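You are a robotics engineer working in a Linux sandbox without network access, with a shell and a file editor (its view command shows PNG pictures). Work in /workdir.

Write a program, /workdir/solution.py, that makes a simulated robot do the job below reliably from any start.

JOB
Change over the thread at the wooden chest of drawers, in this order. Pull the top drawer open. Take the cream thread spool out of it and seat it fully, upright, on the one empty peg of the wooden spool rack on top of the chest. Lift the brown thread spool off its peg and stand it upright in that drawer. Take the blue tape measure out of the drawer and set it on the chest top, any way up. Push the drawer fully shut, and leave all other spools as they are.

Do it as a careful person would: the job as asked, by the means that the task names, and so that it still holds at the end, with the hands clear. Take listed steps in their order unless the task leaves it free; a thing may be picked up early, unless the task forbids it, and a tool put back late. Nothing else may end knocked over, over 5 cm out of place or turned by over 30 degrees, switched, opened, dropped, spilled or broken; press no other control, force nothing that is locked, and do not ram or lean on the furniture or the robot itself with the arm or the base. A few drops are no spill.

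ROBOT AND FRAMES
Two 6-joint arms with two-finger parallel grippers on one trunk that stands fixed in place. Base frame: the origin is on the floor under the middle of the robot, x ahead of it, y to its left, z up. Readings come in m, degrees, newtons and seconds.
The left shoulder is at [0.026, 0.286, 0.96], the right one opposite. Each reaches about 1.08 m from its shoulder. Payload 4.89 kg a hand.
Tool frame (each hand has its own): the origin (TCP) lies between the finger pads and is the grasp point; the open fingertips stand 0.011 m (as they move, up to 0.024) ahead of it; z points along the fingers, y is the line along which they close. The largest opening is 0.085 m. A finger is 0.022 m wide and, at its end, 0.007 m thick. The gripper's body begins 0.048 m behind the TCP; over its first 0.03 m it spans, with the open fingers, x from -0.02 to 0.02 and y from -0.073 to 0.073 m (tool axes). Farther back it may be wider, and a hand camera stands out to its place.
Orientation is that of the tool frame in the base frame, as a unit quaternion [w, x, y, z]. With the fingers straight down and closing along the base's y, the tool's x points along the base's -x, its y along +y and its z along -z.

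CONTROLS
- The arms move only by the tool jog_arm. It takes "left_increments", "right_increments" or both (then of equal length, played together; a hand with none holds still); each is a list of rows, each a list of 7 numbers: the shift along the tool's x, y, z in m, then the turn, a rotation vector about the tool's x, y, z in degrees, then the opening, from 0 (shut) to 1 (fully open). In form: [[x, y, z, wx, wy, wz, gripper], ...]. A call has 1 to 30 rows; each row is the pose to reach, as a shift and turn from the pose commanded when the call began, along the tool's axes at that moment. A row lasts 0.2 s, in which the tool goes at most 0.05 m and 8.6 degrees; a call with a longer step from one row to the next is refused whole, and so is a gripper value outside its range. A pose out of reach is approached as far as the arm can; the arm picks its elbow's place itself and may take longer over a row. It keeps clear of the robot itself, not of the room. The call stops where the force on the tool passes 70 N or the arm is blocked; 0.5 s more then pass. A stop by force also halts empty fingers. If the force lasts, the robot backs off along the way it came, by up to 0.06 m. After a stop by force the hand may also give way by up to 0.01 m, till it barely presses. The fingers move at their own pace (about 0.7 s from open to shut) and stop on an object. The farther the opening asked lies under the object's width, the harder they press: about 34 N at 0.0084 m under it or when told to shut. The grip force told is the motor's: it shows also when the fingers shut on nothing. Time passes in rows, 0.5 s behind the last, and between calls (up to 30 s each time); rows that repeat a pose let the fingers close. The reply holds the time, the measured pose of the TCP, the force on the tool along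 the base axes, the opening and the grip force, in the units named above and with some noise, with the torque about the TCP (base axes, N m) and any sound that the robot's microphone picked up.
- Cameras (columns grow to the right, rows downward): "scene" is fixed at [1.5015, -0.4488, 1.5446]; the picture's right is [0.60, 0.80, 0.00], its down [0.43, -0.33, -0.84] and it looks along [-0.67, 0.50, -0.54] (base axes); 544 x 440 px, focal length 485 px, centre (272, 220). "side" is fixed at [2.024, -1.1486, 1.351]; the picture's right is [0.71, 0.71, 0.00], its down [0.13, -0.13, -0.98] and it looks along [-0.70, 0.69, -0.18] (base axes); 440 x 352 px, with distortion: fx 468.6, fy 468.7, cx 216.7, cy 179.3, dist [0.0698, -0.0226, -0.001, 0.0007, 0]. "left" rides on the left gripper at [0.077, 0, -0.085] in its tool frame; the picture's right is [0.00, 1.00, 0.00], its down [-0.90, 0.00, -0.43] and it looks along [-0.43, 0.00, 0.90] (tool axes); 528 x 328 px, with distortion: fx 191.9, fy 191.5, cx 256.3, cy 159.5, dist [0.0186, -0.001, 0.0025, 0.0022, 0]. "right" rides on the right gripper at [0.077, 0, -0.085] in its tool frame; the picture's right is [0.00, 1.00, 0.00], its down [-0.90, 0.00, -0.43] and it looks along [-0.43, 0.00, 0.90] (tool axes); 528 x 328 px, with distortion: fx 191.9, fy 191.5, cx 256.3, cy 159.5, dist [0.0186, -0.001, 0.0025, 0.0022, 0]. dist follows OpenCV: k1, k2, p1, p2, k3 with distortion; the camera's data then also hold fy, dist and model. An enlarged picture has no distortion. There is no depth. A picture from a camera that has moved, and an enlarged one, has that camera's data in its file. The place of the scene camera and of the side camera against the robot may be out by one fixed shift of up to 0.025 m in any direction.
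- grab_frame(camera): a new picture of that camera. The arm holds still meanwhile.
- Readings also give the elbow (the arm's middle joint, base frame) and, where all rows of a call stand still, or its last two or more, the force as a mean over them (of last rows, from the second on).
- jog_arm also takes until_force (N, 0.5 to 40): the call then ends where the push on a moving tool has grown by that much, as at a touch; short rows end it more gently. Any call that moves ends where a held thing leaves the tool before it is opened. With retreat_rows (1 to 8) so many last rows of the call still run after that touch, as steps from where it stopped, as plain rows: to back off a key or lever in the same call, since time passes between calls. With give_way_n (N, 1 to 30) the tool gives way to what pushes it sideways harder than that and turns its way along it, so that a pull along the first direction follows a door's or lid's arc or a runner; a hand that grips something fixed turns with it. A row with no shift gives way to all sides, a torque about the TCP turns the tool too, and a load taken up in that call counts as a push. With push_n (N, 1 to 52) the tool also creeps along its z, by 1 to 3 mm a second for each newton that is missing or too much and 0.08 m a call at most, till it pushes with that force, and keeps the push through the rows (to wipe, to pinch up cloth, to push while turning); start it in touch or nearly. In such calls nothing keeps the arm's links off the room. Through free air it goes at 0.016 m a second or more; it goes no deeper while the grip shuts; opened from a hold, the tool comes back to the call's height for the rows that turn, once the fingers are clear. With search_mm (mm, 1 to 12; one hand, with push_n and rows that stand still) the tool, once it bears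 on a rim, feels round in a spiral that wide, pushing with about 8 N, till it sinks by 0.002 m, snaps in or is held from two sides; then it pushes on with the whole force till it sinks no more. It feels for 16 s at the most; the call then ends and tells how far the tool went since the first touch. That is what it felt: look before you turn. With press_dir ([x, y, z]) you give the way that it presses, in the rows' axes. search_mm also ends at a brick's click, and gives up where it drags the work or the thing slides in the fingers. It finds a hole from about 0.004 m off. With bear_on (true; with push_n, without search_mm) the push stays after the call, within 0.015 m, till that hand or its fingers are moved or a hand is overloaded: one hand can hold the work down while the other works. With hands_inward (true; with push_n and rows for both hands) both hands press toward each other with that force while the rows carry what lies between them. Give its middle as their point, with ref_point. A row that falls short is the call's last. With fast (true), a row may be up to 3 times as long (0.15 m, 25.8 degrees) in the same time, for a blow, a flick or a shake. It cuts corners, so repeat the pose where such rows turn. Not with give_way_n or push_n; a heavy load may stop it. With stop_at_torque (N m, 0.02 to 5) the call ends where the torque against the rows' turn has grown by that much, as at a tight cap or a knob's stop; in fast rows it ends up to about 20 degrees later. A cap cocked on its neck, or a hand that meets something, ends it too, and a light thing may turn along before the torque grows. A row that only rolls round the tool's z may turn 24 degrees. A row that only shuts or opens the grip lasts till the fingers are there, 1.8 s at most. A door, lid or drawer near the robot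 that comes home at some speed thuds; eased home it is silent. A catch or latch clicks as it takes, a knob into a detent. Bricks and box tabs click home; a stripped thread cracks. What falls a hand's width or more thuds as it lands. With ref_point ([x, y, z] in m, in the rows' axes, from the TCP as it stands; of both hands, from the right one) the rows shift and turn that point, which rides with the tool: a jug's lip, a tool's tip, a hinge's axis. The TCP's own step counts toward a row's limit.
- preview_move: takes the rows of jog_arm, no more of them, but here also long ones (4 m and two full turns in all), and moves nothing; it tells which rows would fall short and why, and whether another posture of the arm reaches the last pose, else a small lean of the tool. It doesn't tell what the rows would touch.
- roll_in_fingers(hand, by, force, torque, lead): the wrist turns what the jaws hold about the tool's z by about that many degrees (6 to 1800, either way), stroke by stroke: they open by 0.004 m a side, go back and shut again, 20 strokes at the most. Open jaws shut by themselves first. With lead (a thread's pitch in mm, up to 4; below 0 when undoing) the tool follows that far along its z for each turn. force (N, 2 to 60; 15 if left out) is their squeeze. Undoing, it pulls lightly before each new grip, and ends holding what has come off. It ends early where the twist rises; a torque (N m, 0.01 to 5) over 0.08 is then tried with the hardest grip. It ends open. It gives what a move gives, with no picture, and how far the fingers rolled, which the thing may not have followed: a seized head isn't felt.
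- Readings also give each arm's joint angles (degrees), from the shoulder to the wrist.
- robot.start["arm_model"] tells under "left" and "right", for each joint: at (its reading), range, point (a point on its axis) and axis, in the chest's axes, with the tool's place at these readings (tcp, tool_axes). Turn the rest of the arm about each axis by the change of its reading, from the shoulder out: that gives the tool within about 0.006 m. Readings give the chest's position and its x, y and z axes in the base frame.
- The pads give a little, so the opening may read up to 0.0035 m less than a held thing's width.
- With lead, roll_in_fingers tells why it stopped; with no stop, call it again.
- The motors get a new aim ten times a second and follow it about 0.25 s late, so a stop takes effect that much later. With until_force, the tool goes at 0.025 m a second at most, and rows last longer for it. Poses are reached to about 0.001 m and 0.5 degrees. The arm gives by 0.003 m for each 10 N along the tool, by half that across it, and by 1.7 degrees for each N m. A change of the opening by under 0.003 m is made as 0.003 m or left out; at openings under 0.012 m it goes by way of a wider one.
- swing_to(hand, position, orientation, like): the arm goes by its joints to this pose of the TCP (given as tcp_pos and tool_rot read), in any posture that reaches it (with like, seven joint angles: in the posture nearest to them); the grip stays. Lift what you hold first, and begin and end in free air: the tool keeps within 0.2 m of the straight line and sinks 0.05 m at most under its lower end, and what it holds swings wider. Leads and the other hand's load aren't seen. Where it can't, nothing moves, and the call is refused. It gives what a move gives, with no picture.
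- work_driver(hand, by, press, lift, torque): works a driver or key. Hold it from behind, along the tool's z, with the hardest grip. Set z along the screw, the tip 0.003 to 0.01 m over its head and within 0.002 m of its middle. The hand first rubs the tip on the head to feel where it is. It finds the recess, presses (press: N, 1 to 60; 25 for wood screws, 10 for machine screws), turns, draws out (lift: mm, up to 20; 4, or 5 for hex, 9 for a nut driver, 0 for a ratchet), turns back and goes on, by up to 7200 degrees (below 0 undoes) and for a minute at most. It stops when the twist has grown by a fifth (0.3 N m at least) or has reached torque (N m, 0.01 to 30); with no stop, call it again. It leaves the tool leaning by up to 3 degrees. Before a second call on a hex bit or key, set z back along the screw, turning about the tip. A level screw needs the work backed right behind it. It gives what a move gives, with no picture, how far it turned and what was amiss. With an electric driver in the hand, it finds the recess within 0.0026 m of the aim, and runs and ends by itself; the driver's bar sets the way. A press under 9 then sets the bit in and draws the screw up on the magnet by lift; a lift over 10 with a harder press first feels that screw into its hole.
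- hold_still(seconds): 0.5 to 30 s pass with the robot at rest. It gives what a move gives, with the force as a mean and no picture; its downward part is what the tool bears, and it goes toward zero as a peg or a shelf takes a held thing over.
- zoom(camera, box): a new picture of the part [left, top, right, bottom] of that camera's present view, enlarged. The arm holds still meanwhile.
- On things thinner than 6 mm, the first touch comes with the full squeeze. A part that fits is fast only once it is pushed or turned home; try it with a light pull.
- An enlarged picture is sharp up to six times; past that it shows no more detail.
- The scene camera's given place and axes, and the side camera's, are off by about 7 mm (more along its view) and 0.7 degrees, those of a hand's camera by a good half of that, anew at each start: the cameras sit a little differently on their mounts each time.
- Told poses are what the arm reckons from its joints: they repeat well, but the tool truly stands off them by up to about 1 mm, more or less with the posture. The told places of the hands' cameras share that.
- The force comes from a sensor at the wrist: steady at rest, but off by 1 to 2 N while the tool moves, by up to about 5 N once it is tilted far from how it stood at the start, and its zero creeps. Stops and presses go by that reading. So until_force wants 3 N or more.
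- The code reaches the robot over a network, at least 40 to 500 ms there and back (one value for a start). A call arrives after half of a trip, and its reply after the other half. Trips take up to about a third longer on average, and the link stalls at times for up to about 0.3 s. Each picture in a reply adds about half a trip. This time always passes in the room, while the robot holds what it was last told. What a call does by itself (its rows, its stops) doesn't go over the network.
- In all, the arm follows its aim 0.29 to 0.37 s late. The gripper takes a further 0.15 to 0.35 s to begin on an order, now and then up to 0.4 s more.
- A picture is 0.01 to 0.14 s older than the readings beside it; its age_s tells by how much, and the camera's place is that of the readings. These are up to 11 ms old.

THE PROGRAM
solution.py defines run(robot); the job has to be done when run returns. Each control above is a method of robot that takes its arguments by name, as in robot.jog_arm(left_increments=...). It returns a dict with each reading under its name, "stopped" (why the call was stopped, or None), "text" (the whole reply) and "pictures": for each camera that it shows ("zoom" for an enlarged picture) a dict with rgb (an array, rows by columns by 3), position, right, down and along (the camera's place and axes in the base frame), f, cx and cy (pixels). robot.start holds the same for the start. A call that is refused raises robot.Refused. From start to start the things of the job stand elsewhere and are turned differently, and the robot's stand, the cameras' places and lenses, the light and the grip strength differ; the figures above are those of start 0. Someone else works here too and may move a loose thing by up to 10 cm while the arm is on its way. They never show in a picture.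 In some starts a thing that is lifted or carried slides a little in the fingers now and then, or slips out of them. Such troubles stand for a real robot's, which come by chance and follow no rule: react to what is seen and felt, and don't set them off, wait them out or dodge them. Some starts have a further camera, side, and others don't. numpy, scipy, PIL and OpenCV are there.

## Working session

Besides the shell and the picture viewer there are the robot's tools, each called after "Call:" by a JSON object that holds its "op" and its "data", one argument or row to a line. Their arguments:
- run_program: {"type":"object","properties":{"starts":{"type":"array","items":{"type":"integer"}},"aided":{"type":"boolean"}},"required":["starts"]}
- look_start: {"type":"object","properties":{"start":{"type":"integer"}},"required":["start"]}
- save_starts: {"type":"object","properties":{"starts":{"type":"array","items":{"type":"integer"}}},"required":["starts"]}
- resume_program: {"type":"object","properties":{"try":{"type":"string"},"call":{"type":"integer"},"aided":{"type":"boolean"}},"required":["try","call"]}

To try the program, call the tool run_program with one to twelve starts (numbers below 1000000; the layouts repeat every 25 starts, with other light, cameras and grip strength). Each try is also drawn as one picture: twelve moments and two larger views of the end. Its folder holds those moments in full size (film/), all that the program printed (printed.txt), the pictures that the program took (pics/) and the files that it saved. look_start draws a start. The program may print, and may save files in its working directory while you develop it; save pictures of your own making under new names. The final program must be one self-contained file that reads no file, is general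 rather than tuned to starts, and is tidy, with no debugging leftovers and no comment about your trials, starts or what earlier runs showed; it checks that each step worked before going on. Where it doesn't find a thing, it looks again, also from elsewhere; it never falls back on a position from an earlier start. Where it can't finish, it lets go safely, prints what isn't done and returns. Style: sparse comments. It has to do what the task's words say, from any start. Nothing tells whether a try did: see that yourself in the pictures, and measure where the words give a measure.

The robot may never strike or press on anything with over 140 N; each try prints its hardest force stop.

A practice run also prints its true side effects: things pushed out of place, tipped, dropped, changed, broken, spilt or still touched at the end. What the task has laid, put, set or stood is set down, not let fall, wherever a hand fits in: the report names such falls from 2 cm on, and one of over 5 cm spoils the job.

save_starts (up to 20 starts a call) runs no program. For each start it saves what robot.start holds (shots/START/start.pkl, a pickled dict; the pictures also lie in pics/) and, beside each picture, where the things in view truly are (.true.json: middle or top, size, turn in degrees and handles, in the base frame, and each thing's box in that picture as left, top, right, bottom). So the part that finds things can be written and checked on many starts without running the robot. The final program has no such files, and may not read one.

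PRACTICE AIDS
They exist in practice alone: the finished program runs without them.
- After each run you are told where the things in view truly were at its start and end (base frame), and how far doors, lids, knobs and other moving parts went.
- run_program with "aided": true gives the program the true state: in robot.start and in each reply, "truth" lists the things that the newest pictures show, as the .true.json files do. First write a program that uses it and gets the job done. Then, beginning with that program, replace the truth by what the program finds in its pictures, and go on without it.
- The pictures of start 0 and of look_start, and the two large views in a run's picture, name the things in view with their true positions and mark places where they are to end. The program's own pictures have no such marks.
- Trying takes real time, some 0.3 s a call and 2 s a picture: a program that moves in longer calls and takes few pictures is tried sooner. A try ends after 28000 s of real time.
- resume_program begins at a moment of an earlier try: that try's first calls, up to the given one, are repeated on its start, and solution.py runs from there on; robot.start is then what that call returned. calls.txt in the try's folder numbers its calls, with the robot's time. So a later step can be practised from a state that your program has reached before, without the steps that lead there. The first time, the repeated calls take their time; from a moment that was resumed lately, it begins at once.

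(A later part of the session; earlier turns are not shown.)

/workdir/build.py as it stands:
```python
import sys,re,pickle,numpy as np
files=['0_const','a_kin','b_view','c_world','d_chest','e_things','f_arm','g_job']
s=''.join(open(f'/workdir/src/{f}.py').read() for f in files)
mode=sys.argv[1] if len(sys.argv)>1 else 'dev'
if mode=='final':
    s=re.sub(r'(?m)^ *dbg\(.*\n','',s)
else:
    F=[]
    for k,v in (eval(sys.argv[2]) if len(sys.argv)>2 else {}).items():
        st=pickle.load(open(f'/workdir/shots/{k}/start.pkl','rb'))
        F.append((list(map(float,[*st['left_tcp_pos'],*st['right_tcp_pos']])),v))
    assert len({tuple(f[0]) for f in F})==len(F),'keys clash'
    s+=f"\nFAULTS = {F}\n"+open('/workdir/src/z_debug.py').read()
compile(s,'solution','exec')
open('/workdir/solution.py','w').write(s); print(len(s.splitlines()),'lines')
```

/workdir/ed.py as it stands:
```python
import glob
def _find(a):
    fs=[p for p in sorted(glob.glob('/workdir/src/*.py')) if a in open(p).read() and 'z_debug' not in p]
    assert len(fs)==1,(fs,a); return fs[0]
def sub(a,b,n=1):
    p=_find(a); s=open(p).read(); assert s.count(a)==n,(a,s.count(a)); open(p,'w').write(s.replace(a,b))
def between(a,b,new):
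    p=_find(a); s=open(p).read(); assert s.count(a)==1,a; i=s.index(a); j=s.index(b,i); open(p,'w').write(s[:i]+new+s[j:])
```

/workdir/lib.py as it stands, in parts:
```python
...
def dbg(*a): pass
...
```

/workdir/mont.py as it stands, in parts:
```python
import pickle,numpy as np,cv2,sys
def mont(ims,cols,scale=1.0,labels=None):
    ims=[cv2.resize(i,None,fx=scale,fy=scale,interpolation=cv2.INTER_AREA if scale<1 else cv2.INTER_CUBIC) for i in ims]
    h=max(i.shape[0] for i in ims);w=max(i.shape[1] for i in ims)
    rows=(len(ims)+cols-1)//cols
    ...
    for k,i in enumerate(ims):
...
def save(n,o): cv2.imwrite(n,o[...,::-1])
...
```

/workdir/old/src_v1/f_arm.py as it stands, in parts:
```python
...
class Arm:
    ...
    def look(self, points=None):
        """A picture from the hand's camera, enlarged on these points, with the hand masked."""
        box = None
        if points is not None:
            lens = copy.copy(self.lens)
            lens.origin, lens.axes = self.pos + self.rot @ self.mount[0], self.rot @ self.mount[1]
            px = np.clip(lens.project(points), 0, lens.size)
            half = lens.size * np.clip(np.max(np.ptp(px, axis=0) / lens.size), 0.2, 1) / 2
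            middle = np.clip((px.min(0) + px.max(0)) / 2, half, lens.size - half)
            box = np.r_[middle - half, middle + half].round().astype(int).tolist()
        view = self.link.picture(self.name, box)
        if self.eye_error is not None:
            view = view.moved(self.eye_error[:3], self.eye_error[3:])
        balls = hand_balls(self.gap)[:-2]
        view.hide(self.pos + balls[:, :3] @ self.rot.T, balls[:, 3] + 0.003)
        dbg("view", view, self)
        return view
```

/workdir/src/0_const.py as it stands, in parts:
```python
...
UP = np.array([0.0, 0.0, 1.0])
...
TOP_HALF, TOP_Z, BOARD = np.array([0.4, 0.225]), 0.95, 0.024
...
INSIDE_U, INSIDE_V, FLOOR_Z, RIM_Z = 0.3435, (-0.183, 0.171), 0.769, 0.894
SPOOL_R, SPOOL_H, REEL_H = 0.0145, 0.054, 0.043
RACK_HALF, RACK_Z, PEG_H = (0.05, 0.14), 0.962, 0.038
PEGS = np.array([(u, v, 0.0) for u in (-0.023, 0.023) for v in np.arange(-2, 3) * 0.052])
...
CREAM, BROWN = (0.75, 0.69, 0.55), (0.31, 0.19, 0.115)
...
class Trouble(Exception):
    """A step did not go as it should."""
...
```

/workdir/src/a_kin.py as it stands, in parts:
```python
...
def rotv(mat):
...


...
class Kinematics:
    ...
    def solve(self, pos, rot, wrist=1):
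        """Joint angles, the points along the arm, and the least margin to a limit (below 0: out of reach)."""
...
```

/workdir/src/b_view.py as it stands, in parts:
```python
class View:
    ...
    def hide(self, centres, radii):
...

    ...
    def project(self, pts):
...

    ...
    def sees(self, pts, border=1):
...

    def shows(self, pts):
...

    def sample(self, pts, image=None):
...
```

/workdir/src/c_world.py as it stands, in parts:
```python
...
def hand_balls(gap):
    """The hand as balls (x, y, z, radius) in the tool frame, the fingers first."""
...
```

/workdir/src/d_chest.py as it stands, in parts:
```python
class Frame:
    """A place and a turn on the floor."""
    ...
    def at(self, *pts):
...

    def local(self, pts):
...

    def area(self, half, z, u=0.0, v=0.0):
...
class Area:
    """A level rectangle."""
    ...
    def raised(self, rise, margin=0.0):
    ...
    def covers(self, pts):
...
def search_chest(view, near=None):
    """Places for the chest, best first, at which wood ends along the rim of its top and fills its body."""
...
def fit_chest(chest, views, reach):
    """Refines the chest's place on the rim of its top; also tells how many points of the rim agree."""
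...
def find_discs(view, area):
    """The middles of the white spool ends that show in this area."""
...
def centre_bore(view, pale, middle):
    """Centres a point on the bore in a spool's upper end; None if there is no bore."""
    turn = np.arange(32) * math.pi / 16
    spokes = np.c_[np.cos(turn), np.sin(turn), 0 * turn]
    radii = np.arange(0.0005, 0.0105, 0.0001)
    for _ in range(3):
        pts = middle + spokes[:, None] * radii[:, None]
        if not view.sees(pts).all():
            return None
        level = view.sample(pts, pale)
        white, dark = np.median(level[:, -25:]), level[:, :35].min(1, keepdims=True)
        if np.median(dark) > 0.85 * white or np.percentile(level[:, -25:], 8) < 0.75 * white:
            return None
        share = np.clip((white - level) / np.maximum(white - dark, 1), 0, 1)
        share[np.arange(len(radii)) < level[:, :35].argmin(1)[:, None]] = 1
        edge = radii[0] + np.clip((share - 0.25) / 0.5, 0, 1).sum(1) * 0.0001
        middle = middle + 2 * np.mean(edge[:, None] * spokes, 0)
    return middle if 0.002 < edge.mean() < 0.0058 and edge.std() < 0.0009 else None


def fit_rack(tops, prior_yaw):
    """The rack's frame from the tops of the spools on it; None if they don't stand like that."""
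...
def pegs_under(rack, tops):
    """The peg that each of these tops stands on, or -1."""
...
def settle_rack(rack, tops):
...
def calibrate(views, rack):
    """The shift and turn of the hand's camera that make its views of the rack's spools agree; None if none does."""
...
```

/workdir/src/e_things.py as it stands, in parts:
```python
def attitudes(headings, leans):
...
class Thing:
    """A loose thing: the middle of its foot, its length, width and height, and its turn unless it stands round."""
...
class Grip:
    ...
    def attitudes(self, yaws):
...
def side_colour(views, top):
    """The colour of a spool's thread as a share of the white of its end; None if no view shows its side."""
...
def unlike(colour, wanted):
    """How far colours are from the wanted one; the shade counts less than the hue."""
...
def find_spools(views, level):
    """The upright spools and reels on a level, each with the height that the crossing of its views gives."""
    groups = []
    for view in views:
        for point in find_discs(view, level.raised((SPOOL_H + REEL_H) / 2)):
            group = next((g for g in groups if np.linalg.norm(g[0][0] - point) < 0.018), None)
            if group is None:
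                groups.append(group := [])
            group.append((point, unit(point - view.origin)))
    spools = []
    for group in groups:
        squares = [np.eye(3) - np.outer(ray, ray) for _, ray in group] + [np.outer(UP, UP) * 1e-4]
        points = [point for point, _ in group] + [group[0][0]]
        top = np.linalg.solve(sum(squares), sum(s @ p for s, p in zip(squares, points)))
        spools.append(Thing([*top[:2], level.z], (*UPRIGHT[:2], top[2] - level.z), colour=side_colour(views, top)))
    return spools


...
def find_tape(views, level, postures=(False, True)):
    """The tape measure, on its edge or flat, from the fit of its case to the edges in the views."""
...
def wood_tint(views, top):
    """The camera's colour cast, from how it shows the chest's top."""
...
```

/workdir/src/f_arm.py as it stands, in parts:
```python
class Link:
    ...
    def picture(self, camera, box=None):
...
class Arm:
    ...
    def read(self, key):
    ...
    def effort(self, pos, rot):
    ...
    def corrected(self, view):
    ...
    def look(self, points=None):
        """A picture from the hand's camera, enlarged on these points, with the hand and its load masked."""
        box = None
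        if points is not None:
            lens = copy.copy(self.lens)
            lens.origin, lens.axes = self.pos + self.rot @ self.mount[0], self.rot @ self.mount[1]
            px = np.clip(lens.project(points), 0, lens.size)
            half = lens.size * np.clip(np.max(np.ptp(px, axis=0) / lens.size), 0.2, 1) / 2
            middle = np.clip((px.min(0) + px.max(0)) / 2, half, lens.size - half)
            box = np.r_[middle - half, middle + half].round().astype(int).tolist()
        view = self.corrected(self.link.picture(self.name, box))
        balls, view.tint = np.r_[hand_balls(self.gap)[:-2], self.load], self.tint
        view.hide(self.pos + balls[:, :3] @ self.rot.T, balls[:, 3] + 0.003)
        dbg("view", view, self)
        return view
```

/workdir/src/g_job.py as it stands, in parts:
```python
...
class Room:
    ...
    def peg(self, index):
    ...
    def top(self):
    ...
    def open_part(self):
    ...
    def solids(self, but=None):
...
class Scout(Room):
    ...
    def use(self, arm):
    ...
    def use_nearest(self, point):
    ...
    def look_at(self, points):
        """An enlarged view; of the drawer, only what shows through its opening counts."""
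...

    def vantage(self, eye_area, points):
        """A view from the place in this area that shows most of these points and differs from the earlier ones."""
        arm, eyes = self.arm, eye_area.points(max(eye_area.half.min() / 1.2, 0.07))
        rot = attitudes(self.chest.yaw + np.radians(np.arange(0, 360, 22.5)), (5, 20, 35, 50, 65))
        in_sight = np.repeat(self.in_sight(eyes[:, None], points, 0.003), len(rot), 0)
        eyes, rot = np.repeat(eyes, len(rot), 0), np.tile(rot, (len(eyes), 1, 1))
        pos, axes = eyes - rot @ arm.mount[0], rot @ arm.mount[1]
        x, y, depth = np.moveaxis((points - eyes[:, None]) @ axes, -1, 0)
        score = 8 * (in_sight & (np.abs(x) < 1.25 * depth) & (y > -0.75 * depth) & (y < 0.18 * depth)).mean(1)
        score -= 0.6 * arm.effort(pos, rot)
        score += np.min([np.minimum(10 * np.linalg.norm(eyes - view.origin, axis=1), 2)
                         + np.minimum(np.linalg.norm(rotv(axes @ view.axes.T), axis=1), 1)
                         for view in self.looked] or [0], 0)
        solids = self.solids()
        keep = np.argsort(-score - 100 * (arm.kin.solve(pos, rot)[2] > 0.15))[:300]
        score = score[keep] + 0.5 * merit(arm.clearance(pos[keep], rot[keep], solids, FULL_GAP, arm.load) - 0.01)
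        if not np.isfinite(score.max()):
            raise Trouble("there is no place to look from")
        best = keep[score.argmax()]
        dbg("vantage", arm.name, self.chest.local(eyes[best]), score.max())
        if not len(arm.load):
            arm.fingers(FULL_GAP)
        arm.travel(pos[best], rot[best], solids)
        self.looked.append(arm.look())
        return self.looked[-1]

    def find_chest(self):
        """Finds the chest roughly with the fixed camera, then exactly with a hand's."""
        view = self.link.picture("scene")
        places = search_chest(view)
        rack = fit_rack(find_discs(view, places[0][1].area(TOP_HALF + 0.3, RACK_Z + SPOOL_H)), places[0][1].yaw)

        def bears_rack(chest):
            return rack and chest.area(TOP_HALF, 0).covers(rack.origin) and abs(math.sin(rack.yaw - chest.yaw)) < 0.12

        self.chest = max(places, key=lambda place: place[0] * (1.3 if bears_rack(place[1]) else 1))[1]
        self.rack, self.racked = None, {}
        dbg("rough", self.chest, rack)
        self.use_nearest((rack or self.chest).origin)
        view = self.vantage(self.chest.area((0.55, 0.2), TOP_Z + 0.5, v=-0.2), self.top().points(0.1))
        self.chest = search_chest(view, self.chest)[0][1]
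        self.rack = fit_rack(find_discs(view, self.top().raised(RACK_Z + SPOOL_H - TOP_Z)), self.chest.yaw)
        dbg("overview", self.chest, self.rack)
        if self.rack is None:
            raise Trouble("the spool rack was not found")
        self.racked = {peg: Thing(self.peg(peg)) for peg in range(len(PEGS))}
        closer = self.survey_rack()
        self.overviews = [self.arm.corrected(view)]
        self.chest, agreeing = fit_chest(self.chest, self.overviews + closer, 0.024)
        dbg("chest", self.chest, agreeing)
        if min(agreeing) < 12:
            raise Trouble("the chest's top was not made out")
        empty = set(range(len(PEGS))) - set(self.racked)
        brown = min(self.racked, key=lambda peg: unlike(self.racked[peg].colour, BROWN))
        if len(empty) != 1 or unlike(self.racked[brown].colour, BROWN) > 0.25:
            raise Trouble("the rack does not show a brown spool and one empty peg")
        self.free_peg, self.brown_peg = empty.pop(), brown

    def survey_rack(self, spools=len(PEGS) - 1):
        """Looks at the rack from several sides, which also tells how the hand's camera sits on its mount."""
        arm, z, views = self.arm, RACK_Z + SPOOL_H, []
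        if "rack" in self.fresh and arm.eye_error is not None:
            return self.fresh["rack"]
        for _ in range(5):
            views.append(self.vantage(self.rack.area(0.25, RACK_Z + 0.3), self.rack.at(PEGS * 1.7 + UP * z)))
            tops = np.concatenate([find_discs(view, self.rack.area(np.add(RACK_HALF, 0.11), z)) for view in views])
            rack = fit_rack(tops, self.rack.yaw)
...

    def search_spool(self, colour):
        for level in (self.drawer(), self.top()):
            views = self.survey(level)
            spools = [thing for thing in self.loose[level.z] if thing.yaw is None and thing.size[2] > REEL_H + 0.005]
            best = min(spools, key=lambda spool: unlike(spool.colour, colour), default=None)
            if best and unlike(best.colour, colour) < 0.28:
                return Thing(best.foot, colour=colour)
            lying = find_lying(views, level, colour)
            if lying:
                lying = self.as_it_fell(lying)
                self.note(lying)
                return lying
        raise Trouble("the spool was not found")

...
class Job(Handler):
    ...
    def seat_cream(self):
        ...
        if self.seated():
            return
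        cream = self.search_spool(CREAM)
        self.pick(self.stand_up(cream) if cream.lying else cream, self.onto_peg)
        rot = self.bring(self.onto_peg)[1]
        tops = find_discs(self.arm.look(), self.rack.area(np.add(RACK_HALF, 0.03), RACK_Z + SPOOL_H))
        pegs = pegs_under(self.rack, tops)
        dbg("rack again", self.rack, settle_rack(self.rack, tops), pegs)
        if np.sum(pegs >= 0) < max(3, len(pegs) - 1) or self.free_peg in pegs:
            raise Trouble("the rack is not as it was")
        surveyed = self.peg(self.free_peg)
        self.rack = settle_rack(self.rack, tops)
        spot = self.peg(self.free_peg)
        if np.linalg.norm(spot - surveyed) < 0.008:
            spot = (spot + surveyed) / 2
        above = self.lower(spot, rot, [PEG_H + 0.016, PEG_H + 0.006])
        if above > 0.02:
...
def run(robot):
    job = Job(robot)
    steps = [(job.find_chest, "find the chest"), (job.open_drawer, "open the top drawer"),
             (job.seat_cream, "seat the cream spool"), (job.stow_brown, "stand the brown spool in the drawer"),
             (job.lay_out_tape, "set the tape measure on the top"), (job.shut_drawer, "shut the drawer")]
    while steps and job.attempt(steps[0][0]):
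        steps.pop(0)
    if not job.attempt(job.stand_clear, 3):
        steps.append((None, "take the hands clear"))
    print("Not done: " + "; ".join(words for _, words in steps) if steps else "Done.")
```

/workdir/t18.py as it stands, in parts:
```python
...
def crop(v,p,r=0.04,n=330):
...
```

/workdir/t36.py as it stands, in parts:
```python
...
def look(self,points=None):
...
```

```bash
cd /workdir && cat > e2.py <<'E'
from ed import *
# camera placed by the tool's pose
between('''        box = None
        if points is not None:
            lens = copy.copy(self.lens)''','''            px = np.clip(lens.project(points)''','''        lens, box = copy.copy(self.lens), None
        lens.origin, lens.axes = self.pos + self.rot @ self.mount[0], self.rot @ self.mount[1]
        if points is not None:
''')
sub('''        view = self.corrected(self.link.picture(self.name, box))
        balls, view.tint = np.r_[hand_balls(self.gap)[:-2], self.load], self.tint
''','''        view = self.link.picture(self.name, box)
        view.origin, view.axes, view.tint = lens.origin, lens.axes, self.tint
        view, balls = self.corrected(view), np.r_[hand_balls(self.gap)[:-2], self.load]
''')
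# white ends only
sub('''        edge = radii[0] + np.clip((share - 0.25) / 0.5, 0, 1).sum(1) * 0.0001
        middle = middle + 2 * np.mean(edge[:, None] * spokes, 0)
    return middle if 0.002 < edge.mean() < 0.0058 and edge.std() < 0.0009 else None
''','''        edge = radii[0] + np.clip((share - 0.25) / 0.5, 0, 1).sum(1) * 0.0001
        middle = middle + 2 * np.mean(edge[:, None] * spokes, 0)
    colour = view.sample(middle + 0.009 * spokes).mean(0)
    return middle if 0.002 < edge.mean() < 0.0058 and edge.std() < 0.0009 and np.ptp(colour) < 0.32 * colour.max() else None
''')
sub('''        squares = [np.eye(3) - np.outer(ray, ray) for _, ray in group] + [np.outer(UP, UP) * 1e-4]
        points = [point for point, _ in group] + [group[0][0]]
''','''        squares = [np.eye(3) - np.outer(ray, ray) for _, ray in group] + [np.outer(UP, UP) * 1e-3]
        points = [point for point, _ in group] + [level.middle + UP * REEL_H]
''')
between('''    def vantage(self, eye_area, points):''','''        solids = self.solids()
        keep =''','''    def look_over(self, area, points):
        """Enlarged views of the points in the two halves of an area."""
        return [self.look_at(points[side * area.frame.local(points)[:, 0] > -0.07]) for side in (-1, 1)]

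    def vantage(self, eye_area, points, weights=None, variety=1.0):
        """Goes to the place in this area that shows most of these points and differs from the earlier ones."""
        arm, eyes = self.arm, eye_area.points(max(eye_area.half.min() / 1.2, 0.07))
        rot = attitudes(self.chest.yaw + np.radians(np.arange(0, 360, 22.5)), (5, 20, 35, 50, 65))
        in_sight = np.repeat(self.in_sight(eyes[:, None], points, 0.003), len(rot), 0)
        eyes, rot = np.repeat(eyes, len(rot), 0), np.tile(rot, (len(eyes), 1, 1))
        pos, axes = eyes - rot @ arm.mount[0], rot @ arm.mount[1]
        x, y, depth = np.moveaxis((points - eyes[:, None]) @ axes, -1, 0)
        shown = in_sight & (np.abs(x) < 1.25 * depth) & (y > -0.75 * depth) & (y < 0.18 * depth)
        score = 8 * np.average(shown, 1, weights) - 0.6 * arm.effort(pos, rot)
        score += np.min([np.minimum(10 * np.linalg.norm(eyes - eye, axis=1), 2)
                         + variety * np.minimum(np.linalg.norm(rotv(rot @ attitude.T), axis=1), variety)
                         for eye, attitude in self.looked] or [0], 0)
''')
sub('''        keep = np.argsort(-score - 100 * (arm.kin.solve(pos, rot)[2] > 0.15))[:300]''','''        keep = np.argsort(-score - 100 * (arm.kin.solve(pos, rot)[2] > 0.15))[:600]''')
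sub('''        self.looked.append(arm.look())
        return self.looked[-1]
''','''        self.looked.append((eyes[best], rot[best]))
''')
between('''    def find_chest(self):''','''    def search_spool(self, colour):''','''    def find_chest(self):
        """Finds the chest roughly with the fixed camera, then exactly with a hand's."""
        self.use(None)
        view = self.link.picture("scene")
        places = search_chest(view)
        rack = fit_rack(find_discs(view, places[0][1].area(TOP_HALF + 0.3, RACK_Z + SPOOL_H)), places[0][1].yaw)

        def bears_rack(chest):
            return rack and chest.area(TOP_HALF, 0).covers(rack.origin) and abs(math.sin(rack.yaw - chest.yaw)) < 0.12

        self.chest = max(places, key=lambda place: place[0] * (1.3 if bears_rack(place[1]) else 1))[1]
        self.rack, self.racked = None, {}
        dbg("rough", self.chest, rack)
        self.use_nearest((rack or self.chest).origin)
        self.vantage(self.chest.area((0.55, 0.2), TOP_Z + 0.5, v=-0.2), self.top().points(0.1))
        view = self.arm.look()
        self.chest = search_chest(view, self.chest)[0][1]
        ends = self.top().raised(RACK_Z + SPOOL_H - TOP_Z)
        tops = np.concatenate([find_discs(half, ends) for half in self.look_over(ends, ends.points(0.1))])
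        self.rack = fit_rack(tops, self.chest.yaw)
        dbg("overview", self.chest, self.rack)
        if self.rack is None:
            raise Trouble("the spool rack was not found")
        self.racked = {peg: Thing(self.peg(peg)) for peg in range(len(PEGS))}
        self.looked = []
        closer = self.survey_rack()
        self.overviews = [self.arm.corrected(view)]
        self.chest, agreeing = fit_chest(self.chest, self.overviews + closer, 0.024)
        dbg("chest", self.chest, agreeing)
        if min(agreeing) < 12:
            raise Trouble("the chest's top was not made out")

    def find_pegs(self):
        self.survey_rack()
        empty = set(range(len(PEGS))) - set(self.racked)
        (best, brown), (second, _) = sorted((unlike(spool.colour, BROWN), peg) for peg, spool in self.racked.items())[:2]
        dbg("pegs", empty, brown, best, second)
        if len(empty) != 1 or best > min(0.35, second - 0.04):
            raise Trouble("the rack does not show a brown spool and one empty peg")
        self.free_peg, self.brown_peg = empty.pop(), brown

    def survey_rack(self, spools=len(PEGS) - 1):
        """Looks at the rack from several sides, which also tells how the hand's camera sits on its mount."""
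        arm, z, views, close = self.arm, RACK_Z + SPOOL_H, [], []
        if "rack" in self.fresh and arm.eye_error is not None:
            return self.fresh["rack"]

        def tops_in(pictures, margin):
            return np.concatenate([find_discs(view, self.rack.area(np.add(RACK_HALF, margin), z)) for view in pictures])

        for _ in range(6):
            self.vantage(self.rack.area(0.25, RACK_Z + 0.3), self.rack.at(PEGS * 1.7 + UP * z),
                         variety=2.5 if arm.eye_error is None else 1.0)
            views.append(arm.look())
            self.rack = fit_rack(tops_in(views, 0.11), self.rack.yaw) or self.rack
            close.append(arm.look(self.rack.area(RACK_HALF, z - 0.01).points(1)))
            if len(close) > 1 and len(set(pegs_under(self.rack, tops_in(close, 0.02))) - {-1}) >= spools:
                if arm.eye_error is None:
                    arm.eye_error = calibrate(close, self.rack)
                    dbg("calibrated", arm.name, arm.eye_error)
                if arm.eye_error is not None:
                    break
        else:
            raise Trouble("the spool rack was not made out")
        views, close = ([arm.corrected(view) for view in pictures] for pictures in (views, close))
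        arm.tint, tops = wood_tint(views, self.top()), tops_in(close, 0.02)
        self.rack = settle_rack(self.rack, tops)
        pegs = pegs_under(self.rack, tops)
        middles = {peg: np.median(tops[pegs == peg], 0) for peg in set(pegs.tolist()) - {-1}}
        self.racked = {peg: Thing(top - UP * SPOOL_H, colour=side_colour(close, top)) for peg, top in middles.items()}
        dbg("rack", self.rack, arm.tint, self.racked)
        self.fresh["rack"] = views
        return views

    def survey(self, level):
        """Looks over the drawer's floor or the chest's top, and notes what stands on it."""
        if level.z in self.fresh:
            return self.fresh[level.z]
        self.use_nearest(level.middle)
        self.survey_rack()
        points, views = np.concatenate([level.raised(rise, -0.015).points(0.04) for rise in (0, 0.06)]), []
        eyes = self.open_part().raised(0.4, (-0.03, -0.075)) if level.z == FLOOR_Z else level.raised(0.4, -0.03)
        times = np.zeros(len(points))
        while len(views) < 8 and (np.mean(times < 1) > 0.01 or np.mean(times < 2) > 0.15):
            self.vantage(eyes, points, 0.2 ** np.minimum(times, 2))
            views += self.look_over(level, points)
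            times += views[-1].shows(points) | views[-2].shows(points)
            dbg("hidden", np.mean(times < 1), np.mean(times < 2))
        for view, spool in itertools.product(views, self.racked.values()):
            view.hide(np.linspace(spool.foot, spool.top, 4), np.full(4, 1.15 * SPOOL_R))
        tape = find_tape(views, level)
        self.loose[level.z], self.fresh[level.z] = find_spools(views, level) + [tape] * bool(tape), views
        dbg("survey", self.loose[level.z])
        return views

''')
sub("if np.sum(pegs >= 0) < max(3, len(pegs) - 1) or self.free_peg in pegs:","if np.sum(pegs >= 0) < 3 or self.free_peg in pegs:")
sub('''    steps = [(job.find_chest, "find the chest"), (job.open_drawer, "open the top drawer"),
             (job.seat_cream, "seat the cream spool"), (job.stow_brown, "stand the brown spool in the drawer"),
''','''    steps = [(job.find_chest, "find the chest"), (job.find_pegs, "find the empty peg and the brown spool"),
             (job.open_drawer, "open the top drawer"), (job.seat_cream, "seat the cream spool"),
             (job.stow_brown, "stand the brown spool in the drawer"),
''')
E
python3 e2.py && python3 build.py dev && grep -n "def points" -A3 src/c_world.py && python3 - <<'E'
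import sys; sys.path.insert(0,'/workdir')
from lib import *
print(Area(np.zeros(3),RACK_HALF).points(1))
print(find_discs.__name__, pegs_under(Frame(0,0,0),np.zeros((0,3))), fit_rack(np.zeros((0,3)),0))
E
```

```text
1695 lines
```

```bash
cd /workdir && python3 - <<'E'
import sys; sys.path.insert(0,'/workdir')
from lib import *
print(Area(np.zeros(3),RACK_HALF).points(1))
print(find_discs.__name__, pegs_under(Frame(0,0,0),np.zeros((0,3))), fit_rack(np.zeros((0,3)),0))
E
```

```text
[[-0.05 -0.14  0.  ]
 [ 0.   -0.14  0.  ]
 [ 0.05 -0.14  0.  ]
 [-0.05  0.    0.  ]
 [ 0.    0.    0.  ]
 [ 0.05  0.    0.  ]
 [-0.05  0.14  0.  ]
 [ 0.    0.14  0.  ]
 [ 0.05  0.14  0.  ]]
find_discs [] None
```

Call:
{"op": "run_program", "data": {
  "starts": [16,17,8,18,20,1],
  "aided": true
}}

```text
start 16: the program ran to its end; ended at 256 s after 97 calls; force stops 0; side effects: none; picture: runs/016_start16/film.png
truly, at the start (base frame, m): top notions chest drawer middle [0.797, 0.051, 0.81], slid to -0.0 (shut 0.0, open 0.343); free peg top [0.904, 0.33, 0.962], turned -135.0 degrees; thread spool middle [1.019, 0.151, 0.989], turned -135.0 degrees; notions chest top top [0.845, 0.004, 0.95], turned -135.0 degrees; measuring jug middle [0.704, -0.138, 1.022], turned -135.0 degrees; fabric offcut middle [0.847, 0.012, 0.951], its own corners [[1.019, -0.011, 0.95], [0.847, 0.175, 0.952], [0.692, 0.04, 0.951], [0.864, -0.145, 0.955]], 100% lying open
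truly, at the end (base frame, m): top notions chest drawer middle [0.797, 0.051, 0.81], slid to -0.0 (shut 0.0, open 0.343); thread spool middle [0.905, 0.33, 0.989], turned -41.0 degrees; free peg top [0.904, 0.33, 0.962], turned -135.0 degrees; thread spool middle [0.808, -0.072, 0.796], turned 105.0 degrees; tape measure middle [0.834, 0.226, 0.983], turned 15.0 degrees; notions chest top top [0.845, 0.004, 0.95], turned -135.0 degrees; measuring jug middle [0.704, -0.138, 1.022], turned -135.0 degrees; fabric offcut middle [0.847, 0.012, 0.951], its own corners [[1.019, -0.011, 0.95], [0.847, 0.175, 0.952], [0.692, 0.04, 0.951], [0.864, -0.145, 0.955]], 100% lying open
truly, parts that move: top notions chest drawer slides from 0 (shut) to 343 (open) mm: -0 at the start, -0 to 343 on the way, -0 at the end; second notions chest drawer slides from 0 (shut) to 343 (open) mm: 0 at the start, 0 to 0 on the way, 0 at the end
Done.

start 17: the program ran to its end; ended at 375 s after 149 calls; force stops 0; side effects: none; picture: runs/016_start17/film.png
truly, at the start (base frame, m): top notions chest drawer middle [0.797, 0.051, 0.81], slid to 0.0 (shut 0.0, open 0.343); free peg top [0.904, 0.33, 0.962], turned -135.0 degrees; thread spool middle [1.019, 0.151, 0.989], turned -135.0 degrees; notions chest top top [0.845, 0.004, 0.95], turned -135.0 degrees; measuring jug middle [0.704, -0.138, 1.022], turned -135.0 degrees
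truly, at the end (base frame, m): top notions chest drawer middle [0.797, 0.051, 0.81], slid to -0.0 (shut 0.0, open 0.343); thread spool middle [0.904, 0.33, 0.989], turned -16.0 degrees; free peg top [0.904, 0.33, 0.962], turned -135.0 degrees; thread spool middle [0.703, 0.059, 0.796], turned -18.0 degrees; tape measure middle [0.785, 0.19, 0.983], turned -30.0 degrees; notions chest top top [0.845, 0.004, 0.95], turned -135.0 degrees; measuring jug middle [0.704, -0.138, 1.022], turned -135.0 degrees
truly, parts that move: top notions chest drawer slides from 0 (shut) to 343 (open) mm: 0 at the start, 0 to 343 on the way, -0 at the end; second notions chest drawer slides from 0 (shut) to 343 (open) mm: 0 at the start, 0 to 0 on the way, 0 at the end
seat cream: the left arm was stopped: stopped in row 6 (left hand): the held thing left the tool; the commanded pose is now the measured one
lay out tape: the left arm was stopped: stopped in row 9 (left hand): the held thing left the tool; the commanded pose is now the measured one
Done.

start 8: the program ran to its end; ended at 304 s after 115 calls; force stops 0; side effects: none; picture: runs/016_start8/film.png
truly, at the start (base frame, m): top notions chest drawer middle [1.0, 0.228, 0.81], slid to 0.0 (shut 0.0, open 0.343); free peg top [0.727, 0.106, 0.962], turned 0.0 degrees; thread spool middle [0.773, 0.314, 0.989], turned 0.0 degrees; notions chest top top [1.0, 0.295, 0.95], turned 0.0 degrees; thread spool middle [0.727, 0.21, 0.989], turned 0.0 degrees; thread spool middle [0.727, 0.262, 0.989], turned 0.0 degrees; thread spool middle [0.727, 0.158, 0.989], turned 0.0 degrees; thread spool middle [0.727, 0.314, 0.989], turned 0.0 degrees; thread spool middle [0.773, 0.21, 0.989], turned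 0.0 degrees; thread spool middle [0.773, 0.262, 0.989], turned 0.0 degrees; spool rack middle [0.75, 0.21, 0.975], turned 0.0 degrees; thread spool middle [0.773, 0.158, 0.989], turned 0.0 degrees; thread spool middle [0.773, 0.106, 0.989], turned 0.0 degrees
truly, at the end (base frame, m): top notions chest drawer middle [1.0, 0.228, 0.81], slid to 0.0 (shut 0.0, open 0.343); thread spool middle [0.727, 0.106, 0.989], turned -49.0 degrees; free peg top [0.727, 0.106, 0.962], turned 0.0 degrees; thread spool middle [0.703, 0.303, 0.796], turned 43.0 degrees; tape measure middle [0.661, 0.13, 0.983], turned -135.0 degrees; notions chest top top [1.0, 0.295, 0.95], turned 0.0 degrees; thread spool middle [0.727, 0.21, 0.989], turned 0.0 degrees; thread spool middle [0.727, 0.262, 0.989], turned 0.0 degrees; thread spool middle [0.727, 0.158, 0.989], turned 0.0 degrees; thread spool middle [0.727, 0.314, 0.989], turned 0.0 degrees; thread spool middle [0.773, 0.21, 0.989], turned 0.0 degrees; thread spool middle [0.773, 0.262, 0.989], turned 0.0 degrees; spool rack middle [0.75, 0.21, 0.975], turned 0.0 degrees; thread spool middle [0.773, 0.158, 0.989], turned 0.0 degrees; thread spool middle [0.773, 0.106, 0.989], turned 0.0 degrees
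truly, parts that move: top notions chest drawer slides from 0 (shut) to 343 (open) mm: 0 at the start, 0 to 343 on the way, 0 at the end; second notions chest drawer slides from 0 (shut) to 343 (open) mm: 0 at the start, 0 to 0 on the way, 0 at the end
Done.

start 18: the program ran to its end; ended at 332 s after 124 calls; force stops 0; side effects: none; picture: runs/016_start18/film.png
truly, at the start (base frame, m): top notions chest drawer middle [0.9, 0.228, 0.81], slid to 0.0 (shut 0.0, open 0.343); free peg top [0.627, 0.106, 0.962], turned 0.0 degrees; thread spool middle [0.673, 0.314, 0.989], turned 0.0 degrees; notions chest top top [0.9, 0.295, 0.95], turned 0.0 degrees; thread spool middle [0.627, 0.158, 0.989], turned 0.0 degrees; thread spool middle [0.627, 0.21, 0.989], turned 0.0 degrees; thread spool middle [0.627, 0.262, 0.989], turned 0.0 degrees; thread spool middle [0.627, 0.314, 0.989], turned 0.0 degrees; thread spool middle [0.673, 0.158, 0.989], turned 0.0 degrees; thread spool middle [0.673, 0.21, 0.989], turned 0.0 degrees
truly, at the end (base frame, m): top notions chest drawer middle [0.9, 0.228, 0.81], slid to -0.0 (shut 0.0, open 0.343); thread spool middle [0.627, 0.106, 0.989], turned -174.0 degrees; free peg top [0.627, 0.106, 0.962], turned 0.0 degrees; thread spool middle [0.639, 0.221, 0.796], turned -74.0 degrees; tape measure middle [0.559, 0.128, 0.983], turned -180.0 degrees; notions chest top top [0.9, 0.295, 0.95], turned 0.0 degrees; thread spool middle [0.627, 0.158, 0.989], turned 0.0 degrees; thread spool middle [0.627, 0.21, 0.989], turned 0.0 degrees; thread spool middle [0.627, 0.262, 0.989], turned 0.0 degrees; thread spool middle [0.627, 0.314, 0.989], turned 0.0 degrees; thread spool middle [0.673, 0.158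, 0.989], turned 0.0 degrees; thread spool middle [0.673, 0.21, 0.989], turned 0.0 degrees
truly, parts that move: top notions chest drawer slides from 0 (shut) to 343 (open) mm: 0 at the start, 0 to 343 on the way, -0 at the end; second notions chest drawer slides from 0 (shut) to 343 (open) mm: 0 at the start, 0 to 0 on the way, 0 at the end
find chest: the spool rack was not found
Done.

start 20: the program ran to its end; ended at 653 s after 248 calls; force stops 0; side effects: none; picture: runs/016_start20/film.png
truly, at the start (base frame, m): top notions chest drawer middle [0.797, 0.051, 0.81], slid to 0.0 (shut 0.0, open 0.343); free peg top [0.904, 0.33, 0.962], turned -135.0 degrees; thread spool middle [1.019, 0.151, 0.989], turned -135.0 degrees; notions chest top top [0.845, 0.004, 0.95], turned -135.0 degrees; measuring jug middle [0.704, -0.138, 1.022], turned -135.0 degrees
truly, at the end (base frame, m): top notions chest drawer middle [0.797, 0.051, 0.81], slid to 0.0 (shut 0.0, open 0.343); thread spool middle [0.904, 0.331, 0.989], turned -168.0 degrees; free peg top [0.904, 0.33, 0.962], turned -135.0 degrees; thread spool middle [0.821, -0.057, 0.796], turned 99.0 degrees; tape measure middle [0.833, 0.227, 0.983], turned -136.0 degrees; notions chest top top [0.845, 0.004, 0.95], turned -135.0 degrees; measuring jug middle [0.704, -0.138, 1.022], turned -135.0 degrees
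truly, parts that move: top notions chest drawer slides from 0 (shut) to 343 (open) mm: 0 at the start, 0 to 343 on the way, 0 at the end; second notions chest drawer slides from 0 (shut) to 343 (open) mm: 0 at the start, 0 to 0 on the way, 0 at the end
seat cream: the left arm was stopped: stopped in row 16 (left hand): the held thing left the tool; the commanded pose is now the measured one
seat cream: the spool was not found
seat cream: the spool was not found
seat cream: it is out of the hands' reach
Done.

start 1: the program ran to its end; ended at 253 s after 97 calls; force stops 0; side effects: none; picture: runs/016_start1/film.png
truly, at the start (base frame, m): top notions chest drawer middle [0.797, 0.051, 0.81], slid to 0.0 (shut 0.0, open 0.343); free peg top [0.904, 0.33, 0.962], turned -135.0 degrees; thread spool middle [1.019, 0.151, 0.989], turned -135.0 degrees; notions chest top top [0.845, 0.004, 0.95], turned -135.0 degrees; measuring jug middle [0.704, -0.138, 1.022], turned -135.0 degrees; fabric offcut middle [0.847, 0.012, 0.951], its own corners [[1.019, -0.011, 0.95], [0.847, 0.175, 0.952], [0.692, 0.04, 0.951], [0.864, -0.145, 0.955]], 100% lying open
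truly, at the end (base frame, m): top notions chest drawer middle [0.797, 0.051, 0.81], slid to 0.0 (shut 0.0, open 0.343); thread spool middle [0.905, 0.33, 0.989], turned 54.0 degrees; free peg top [0.904, 0.33, 0.962], turned -135.0 degrees; thread spool middle [0.821, -0.057, 0.796], turned 85.0 degrees; tape measure middle [0.828, 0.22, 0.983], turned 135.0 degrees; notions chest top top [0.845, 0.004, 0.95], turned -135.0 degrees; measuring jug middle [0.704, -0.138, 1.022], turned -135.0 degrees; fabric offcut middle [0.847, 0.012, 0.951], its own corners [[1.019, -0.011, 0.95], [0.847, 0.175, 0.952], [0.692, 0.04, 0.951], [0.864, -0.145, 0.955]], 100% lying open
truly, parts that move: top notions chest drawer slides from 0 (shut) to 343 (open) mm: 0 at the start, 0 to 343 on the way, 0 at the end; second notions chest drawer slides from 0 (shut) to 343 (open) mm: 0 at the start, 0 to 0 on the way, 0 at the end
Done.
```

```bash
cd /workdir && python3 t29.py | tail -7; grep -h "pegs \|calibrated\|hidden" runs/016*/log.txt | cut -d']' -f2- | tr '\n' ';' | cut -c1-3000; echo; head -12 runs/016_start18/log.txt | cut -c1-150; grep -vE " route |tapefit|vantage|^    [0-9]:|hidden" runs/016_start20/log.txt | cut -c1-190 | sed -n '/gripped/,/seated/p' | grep -v " jog " | grep -v " view "
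```

```text
start8   ('left', 0) elev 62 hand [0.5 0.5] survey [-0.2  0.1] close [-0.2  0. ] net 0.7 0.6 0.6  [-1  5  1  6  2]
start1   ('left', -5) elev 59 hand [-0.2 -0.5] survey [0.4 1.1] close [0.2 0.9] net 0.6 0.4 0.5  [5 6 7 3 8 4 9]
start16  ('left', -10) elev 54 hand [-0.6  0.6] survey [0.8 0.4] close [ 1.4 -0.8] net 1.1 0.8 0.7  [5 1 6 2 7 3 8 4 9]
start17  ('left', -15) elev 51 hand [0.1 0.3] survey [-0.3 -0.6] close [-0.5  0.3] net 0.4 0.7 0.3  [5 1 6 2 7 3 8 4 9]
start18  ('right', 20) elev 78 hand [0.5 0.2] survey [ 0.1 -0.1] close [-0.5 -0.2] net 0.6 0.0 0.3  [1 6 2 7 8 3 4 9]
start20  ('left', -5) elev 58 hand [0.4 1.4] survey [ 0.6 -0.4] close [-1.6 -0.9] net 1.5 1.3 0.8  [5 6 2 7 3 8 4 9]
start8   ('right', 10) elev 67 hand [-1.1 -1. ] survey [0.1 0.8] close [0.4 0.2] net 1.1 1.1 1.0  [-1 -1  5  1  6  2  7  3]
 calibrated left None; calibrated left [-0.0024  0.0013 -0.     -0.0007  0.006   0.0008]; pegs {0} 9 0.0509 0.4312; hidden 0.0694 1.0000; hidden 0.0096 0.1268; calibrated left None; calibrated left [ 0.0013 -0.0029  0.0036  0.0059  0.0019  0.0042]; pegs {0} 9 0.0390 0.4262; hidden 0.0287 1.0000; hidden 0.0000 0.1292; calibrated left None; calibrated left [-0.0014 -0.0017 -0.0021 -0.0007  0.003  -0.0059]; pegs {0} 9 0.0634 0.3899; hidden 0.0263 1.0000; hidden 0.0000 0.1316; hidden 0.0574 1.0000; hidden 0.0359 0.2033; hidden 0.0000 0.0933; hidden 0.0718 1.0000; hidden 0.0048 0.0933; calibrated left None; calibrated left [-0.0009  0.0013  0.0067 -0.0017 -0.0036 -0.003 ]; pegs {0} 9 0.1215 0.2696; calibrated right None; calibrated right [-0.0017  0.0006  0.0051 -0.001  -0.0034  0.0027]; hidden 0.1077 1.0000; hidden 0.0191 0.1220; hidden 0.0191 0.0789; hidden 0.0000 0.0431; calibrated left None; calibrated left [ 0.0039 -0.001   0.0033  0.0086 -0.0022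  0.0056]; pegs {0} 9 0.0286 0.4236; hidden 0.0359 1.0000; hidden 0.0000 0.1364; hidden 0.1053 1.0000; hidden 0.0909 0.1962; hidden 0.0000 0.1818; hidden 0.0000 0.0215; hidden 0.1447 1.0000; hidden 0.0165 0.2033; hidden 0.0055 0.0806; hidden 0.1818 1.0000; hidden 0.0335 0.2512; hidden 0.0000 0.0622; hidden 0.1026 1.0000; hidden 0.0183 0.5055; hidden 0.0018 0.0385; hidden 0.0598 1.0000; hidden 0.0096 0.1818; hidden 0.0000 0.0191; hidden 0.1148 1.0000; hidden 0.0909 0.2057; hidden 0.0909 0.1818; hidden 0.0000 0.1818; calibrated left None; calibrated left [-0.0009  0.      0.0059  0.0036  0.0011  0.0014]; pegs {0} 9 0.0695 0.3657; calibrated right None; calibrated right [ 0.0005 -0.002  -0.003   0.0038  0.0033 -0.0002]; hidden 0.0239 1.0000; hidden 0.0144 0.2057; hidden 0.0000 0.0646;

[1 0 8] rough F(0.9454,0.2689,0.00) F(0.6903,0.1786,-0.09)
[1 0 8] vantage left [-0.3333 -0.2     1.45  ] 4.6144
[1 0 8]  route left 1 [-0.0004  0.0289]
[2 10 16]  jog left 16 [0.508  0.1268 1.3042] [-0.3 -0.5  0.3] 0.0853 {} None
[3 14 22]  jog left 16 [0.6274 0.0688 1.3368] [-1.1 -0.8  1.2] 0.0853 {} None
[4 14 23]  view 0 192
[5 14 25]  view 1 330
[6 14 26]  view 2 590
[6 14 27] overview F(0.8958,0.2947,-1.00) None
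[6 14 27] TROUBLE the spool rack was not found
[6 14 27]  route left 1 [0.0289 0.0418]
[7 19 34]  jog left 16 [0.5077 0.1277 1.3046] [ 0.  -0.9  0.8] 0.0853 {} None
[42 126 228] gripped 0.0292 [ 0.  -0.6  0.5] [-0.      0.0001 -0.    ]
[43 129 234] bring [-0.2745 -0.1876  0.962 ] -4.8027 [-0.1422  0.0996 -0.9848]
[44 134 244] TROUBLE the left arm was stopped: stopped in row 16 (left hand): the held thing left the tool; the commanded pose is now the measured one
[52 146 267] rack F(0.9603,0.2397,224.67) [0.7795 0.7612 0.6659] 
[66 173 327] survey 
    T([0.7025 0.4257 0.769 ],h0.0476,c[0.59 0.32 0.17])
    T([0.6323 0.3559 0.769 ],h0.0463,c[0.31 0.23 0.4 ])
    T([0.5612 0.2859 0.769 ],h0.0462,c[0.66 0.57 0.35])
    T([0.4903 0.2156 0.769 ],h0.0458,c[0.25 0.38 0.38])
    T([0.4191 0.1459 0.769 ],h0.0468,c[0.64 0.41 0.48])
    T([0.7299 0.3493 0.769 ],h0.0670,yaw98.2)
[66 173 328] lyingfit 0.0573 [0.7903 0.3747 5.1737] [0.0773 0.074  0.0888 0.0194]
[77 206 379] survey []
[77 206 381] lyingfit 0.0617 [0.9777 0.2901 4.7151] [0.0178 0.0014 0.0228 0.0148]
[77 206 381] TROUBLE the spool was not found
[83 217 402] rack F(0.9622,0.2392,224.50) [0.7504 0.7382 0.6363] 
[92 231 439] survey 
    T([0.7046 0.4263 0.769 ],h0.0433,c[0.61 0.33 0.16])
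    T([0.6331 0.3559 0.769 ],h0.0437,c[0.33 0.26 0.4 ])
    T([0.5616 0.2854 0.769 ],h0.0435,c[0.62 0.54 0.32])
    T([0.4901 0.2151 0.769 ],h0.0443,c[0.22 0.36 0.35])
    T([0.4168 0.1439 0.769 ],h0.0426,c[0.61 0.38 0.44])
    T([0.7302 0.3483 0.769 ],h0.0670,yaw99.1)
[92 231 440] lyingfit 0.1150 [0.7924 0.375  5.272 ] [0.1438 0.1284 0.0585 0.0053]
[101 253 482] survey []
[101 253 484] lyingfit 0.0504 [0.8533 0.3111 5.0982] [0.0515 0.039  0.0152 0.0337]
[101 253 484] TROUBLE the spool was not found
[107 263 505] rack F(0.9581,0.2398,224.64) [0.7746 0.7612 0.6733] 
[116 277 536] survey 
    T([0.7035 0.4259 0.769 ],h0.0457,c[0.54 0.3  0.16])
    T([0.6324 0.3554 0.769 ],h0.0450,c[0.35 0.3  0.41])
    T([0.5612 0.2854 0.769 ],h0.0459,c[0.64 0.53 0.18])
    T([0.4902 0.2155 0.769 ],h0.0465,c[0.28 0.39 0.39])
    T([0.4191 0.1455 0.769 ],h0.0469,c[0.61 0.39 0.45])
    T([0.7297 0.3481 0.769 ],h0.0670,yaw99.2)
[116 277 537] lyingfit 0.1293 [0.786  0.3707 5.2624] [0.1247 0.1241 0.1528 0.1242]
[116 277 537] fell [0.7514 0.4231 0.9997] T([0.786  0.3707 0.769 ],h0.0290,yaw301.5,c[0.75 0.69 0.55])
[116 277 542] plan -14.0102 left 0 [0.     0.     0.0165] [ 0.  0. -1.] False
[119 297 564] lyingfit 0.1202 [0.7828 0.3708 2.2381] [0.1736 0.1813 0.1515 0.1533]
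[119 297 564] again T([0.786  0.3707 0.769 ],h0.0290,yaw301.5,c[0.75 0.69 0.55]) T([0.7828 0.3708 0.769 ],h0.0290,yaw308.2,c[0.75 0.69 0.55])
[123 305 578] gripped 0.0271 [ 0.4 -0.1 -0.2] [ 0.     -0.     -0.0002]
[124 309 586] bring [ 0.06  -0.306  0.769] -4.7955 [ 0.  0. -1.]
[128 320 615] lowered [-0.0006  0.0004 -0.0011] [ 0.4 -0.3  0.8]
[131 325 626] lyingfit 0.1384 [0.5817 0.1799 1.8331] [0.1652 0.1774 0.1532 0.1823]
[131 325 626] placed T([0.5832 0.1785 0.769 ],h0.0290,yaw-405.4,c[0.75 0.69 0.55]) T([0.5817 0.1799 0.769 ],h0.0290,yaw285.0,c[0.75 0.69 0.55])
[131 325 627] TROUBLE it is out of the hands' reach
[140 350 665] rack F(0.9610,0.2393,224.46) [0.7843 0.7785 0.6733] 
[153 371 714] survey 
    T([0.6332 0.3548 0.769 ],h0.0468,c[0.32 0.24 0.42])
    T([0.562  0.2849 0.769 ],h0.0466,c[0.67 0.59 0.36])
    T([0.4911 0.2152 0.769 ],h0.0475,c[0.28 0.39 0.39])
    T([0.7042 0.4247 0.769 ],h0.0459,c[0.61 0.34 0.17])
    T([0.4203 0.1457 0.769 ],h0.0489,c[0.62 0.4  0.46])
    T([0.7303 0.3476 0.769 ],h0.0670,yaw98.7)
[153 371 716] lyingfit 0.1226 [0.5825 0.1777 4.9764] [0.1575 0.1542 0.1445 0.1419]
[153 371 716] fell [0.7514 0.4231 0.9997] T([0.5825 0.1777 0.769 ],h0.0290,yaw285.1,c[0.75 0.69 0.55])
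[153 371 726] plan -12.6479 left 0 [0.     0.     0.0165] [ 0.  0. -1.] False
[156 397 755] lyingfit 0.1692 [0.5828 0.1796 1.8362] [0.1641 0.2461 0.1532 0.1842]
[156 397 755] again T([0.5825 0.1777 0.769 ],h0.0290,yaw465.1,c[0.75 0.69 0.55]) T([0.5828 0.1796 0.769 ],h0.0290,yaw105.2,c[0.75 0.69 0.55])
[160 405 766] gripped 0.0541 [ 0.6 -0.4  0.4] [ 0.0005 -0.     -0.0001]
[161 408 776] bring [ 0.06  -0.306  0.769] -4.5161 [ 0.  0. -1.]
[165 419 804] lowered [-0.0004 -0.0004 -0.0001] [0.7 0.  1. ]
[168 424 815] lyingfit 0.1417 [0.5822 0.1785 2.0853] [0.142  0.233  0.1527 0.1836]
[168 424 815] placed T([0.5832 0.1785 0.769 ],h0.0290,yaw119.6,c[0.75 0.69 0.55]) T([0.5822 0.1785 0.769 ],h0.0290,yaw119.5,c[0.75 0.69 0.55])
[168 424 815] plan -9.9848 left 60 [-0.0061  0.      0.021 ] [-0.4826  0.1307 -0.866 ] False
[171 430 828] lyingfit 0.1526 [0.5799 0.1776 2.0796] [0.1389 0.1677 0.1193 0.1651]
[171 430 828] again T([0.5822 0.1785 0.769 ],h0.0290,yaw119.5,c[0.75 0.69 0.55]) T([0.5799 0.1776 0.769 ],h0.0290,yaw119.2,c[0.75 0.69 0.55])
[175 439 843] gripped 0.0271 [ 1.3  0.7 -0.3] [-0.      0.0002  0.0001]
[176 442 849] bring [ 0.16   -0.3155  0.769 ] 0.7994 [ 0.866  0.    -0.5  ]
[180 453 876] lowered [ 0.0002 -0.0003  0.0001] [-1.1 -2.7  2.8]
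[183 458 886] placed T([0.5054 0.115  0.769 ],h0.0540,c[0.75 0.69 0.55]) T([0.505  0.1139 0.769 ],h0.0540,c[0.75 0.69 0.55])
[183 458 894] plan -9.2919 left -5 [0.0012 0.     0.0189] [-0.0792  0.0363 -0.9962] False
[185 470 914] again T([0.505  0.1139 0.769 ],h0.0540,c[0.75 0.69 0.55]) T([0.5025 0.1139 0.769 ],h0.0540,c[0.75 0.69 0.55])
[189 478 928] gripped 0.0292 [ 0.2  0.2 -0.2] [ 0.     -0.     -0.0001]
[190 482 935] bring [-0.2749 -0.1878  0.962 ] -4.9439 [-0.0714  0.05   -0.9962]
[192 487 949] rack again F(0.9610,0.2393,224.46) F(0.9591,0.2389,224.64) [5 6 2 7 3 8 4 9]
[195 496 967] lowered [-0.0004  0.0004 -0.0013] [ 1.  -0.3  0.6]
[204 510 995] rack F(0.9597,0.2397,224.64) [0.7504 0.7439 0.6511] 
[204 510 995] seated [-0.0002  0.0006  0.    ]
[211 535 1029] gripped 0.0288 [1.2 1.1 1.1] [0.0003 0.0003 0.001 ]
[212 537 1035] bring [ 0.06   -0.3155  0.769 ] 1.8200 [ 0.554   0.1485 -0.8192]
[217 555 1073] lowered [ 0.0003 -0.0003  0.0023] [-0.3 -1.8  2.1]
[220 560 1081] placed T([0.5766 0.1853 0.769 ],h0.0540,c[0.28 0.17 0.1 ]) T([0.5772 0.1851 0.769 ],h0.0540,c[0.28 0.17 0.1 ])
[220 560 1086] plan 1.5156 left 20 [-0.0053  0.      0.0226] [ 0.2007  0.277  -0.9397] False
[223 569 1101] again T([0.7303 0.3476 0.769 ],h0.0670,yaw98.7) T([0.7294 0.3497 0.769 ],h0.0670,yaw98.8)
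[227 578 1114] gripped 0.0320 [ 0.  -0.9  0.8] [-0.0001  0.0003  0.0004]
[228 581 1122] bring [-0.15  -0.165  0.95 ] 6.2468 [-0.342   0.     -0.9397]
[232 596 1149] lowered [-0.0001 -0.0001  0.008 ] [ 1.2  0.  -1.3]
[235 600 1155] placed T([0.8317 0.2257 0.95  ],h0.0670,yaw44.6) T([0.8311 0.2267 0.95  ],h0.0670,yaw43.9)
[235 600 1155] knob [-2.4537    -inf    -inf    -inf] left -1 [ 0.      0.8192 -0.5736]
[239 615 1174] knob offset 0.0009
[245 643 1222] slid -0.0026
```

```bash
cd /workdir && cat > t40.py <<'E'
from lib import *
from t18 import crop
V=views('016_start18'); ims=[V[k].rgb for k in (0,1)]
L=open('runs/016_start20/log.txt').read().splitlines()
i=[k for k,l in enumerate(L) if 'lyingfit 0.0573' in l][0]
ks=[int(l.split(' view ')[1].split()[0]) for l in L[:i] if ' view ' in l][-8:]
V=views('016_start20'); p=np.array([.783,.371,.7835]); row=[]
for k in ks:
    if V[k].sees(p):
        v=copy.copy(V[k]); v.rgb=v.rgb.copy(); v.rgb[v.clear==0]//=2; row.append(crop(v,p,.06,264))
print(ks,[t for t in V[ks[-1]].info['truth'] if t.get('tilt')])
a=mont(ims,2); b=mont(row,4); o=np.zeros((a.shape[0]+b.shape[0],1056,3),np.uint8); o[:a.shape[0]]=a; o[a.shape[0]:,:b.shape[1]]=b
save('v/a.png',o)
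E
python3 t40.py
```

```text
[20, 21, 22, 23, 24, 25, 26, 27] [{'name': 'thread spool', 'centre': [0.786, 0.372, 0.783], 'size': [0.029, 0.029, 0.054], 'yaw': 123.0, 'tilt': 90, 'foot_top_z': [0.764, 0.802]}, {'name': 'tape measure', 'centre': [0.73, 0.349, 0.803], 'size': [0.072, 0.032, 0.067], 'yaw': 99.0, 'tilt': 1, 'foot_top_z': [0.769, 0.836]}]
```

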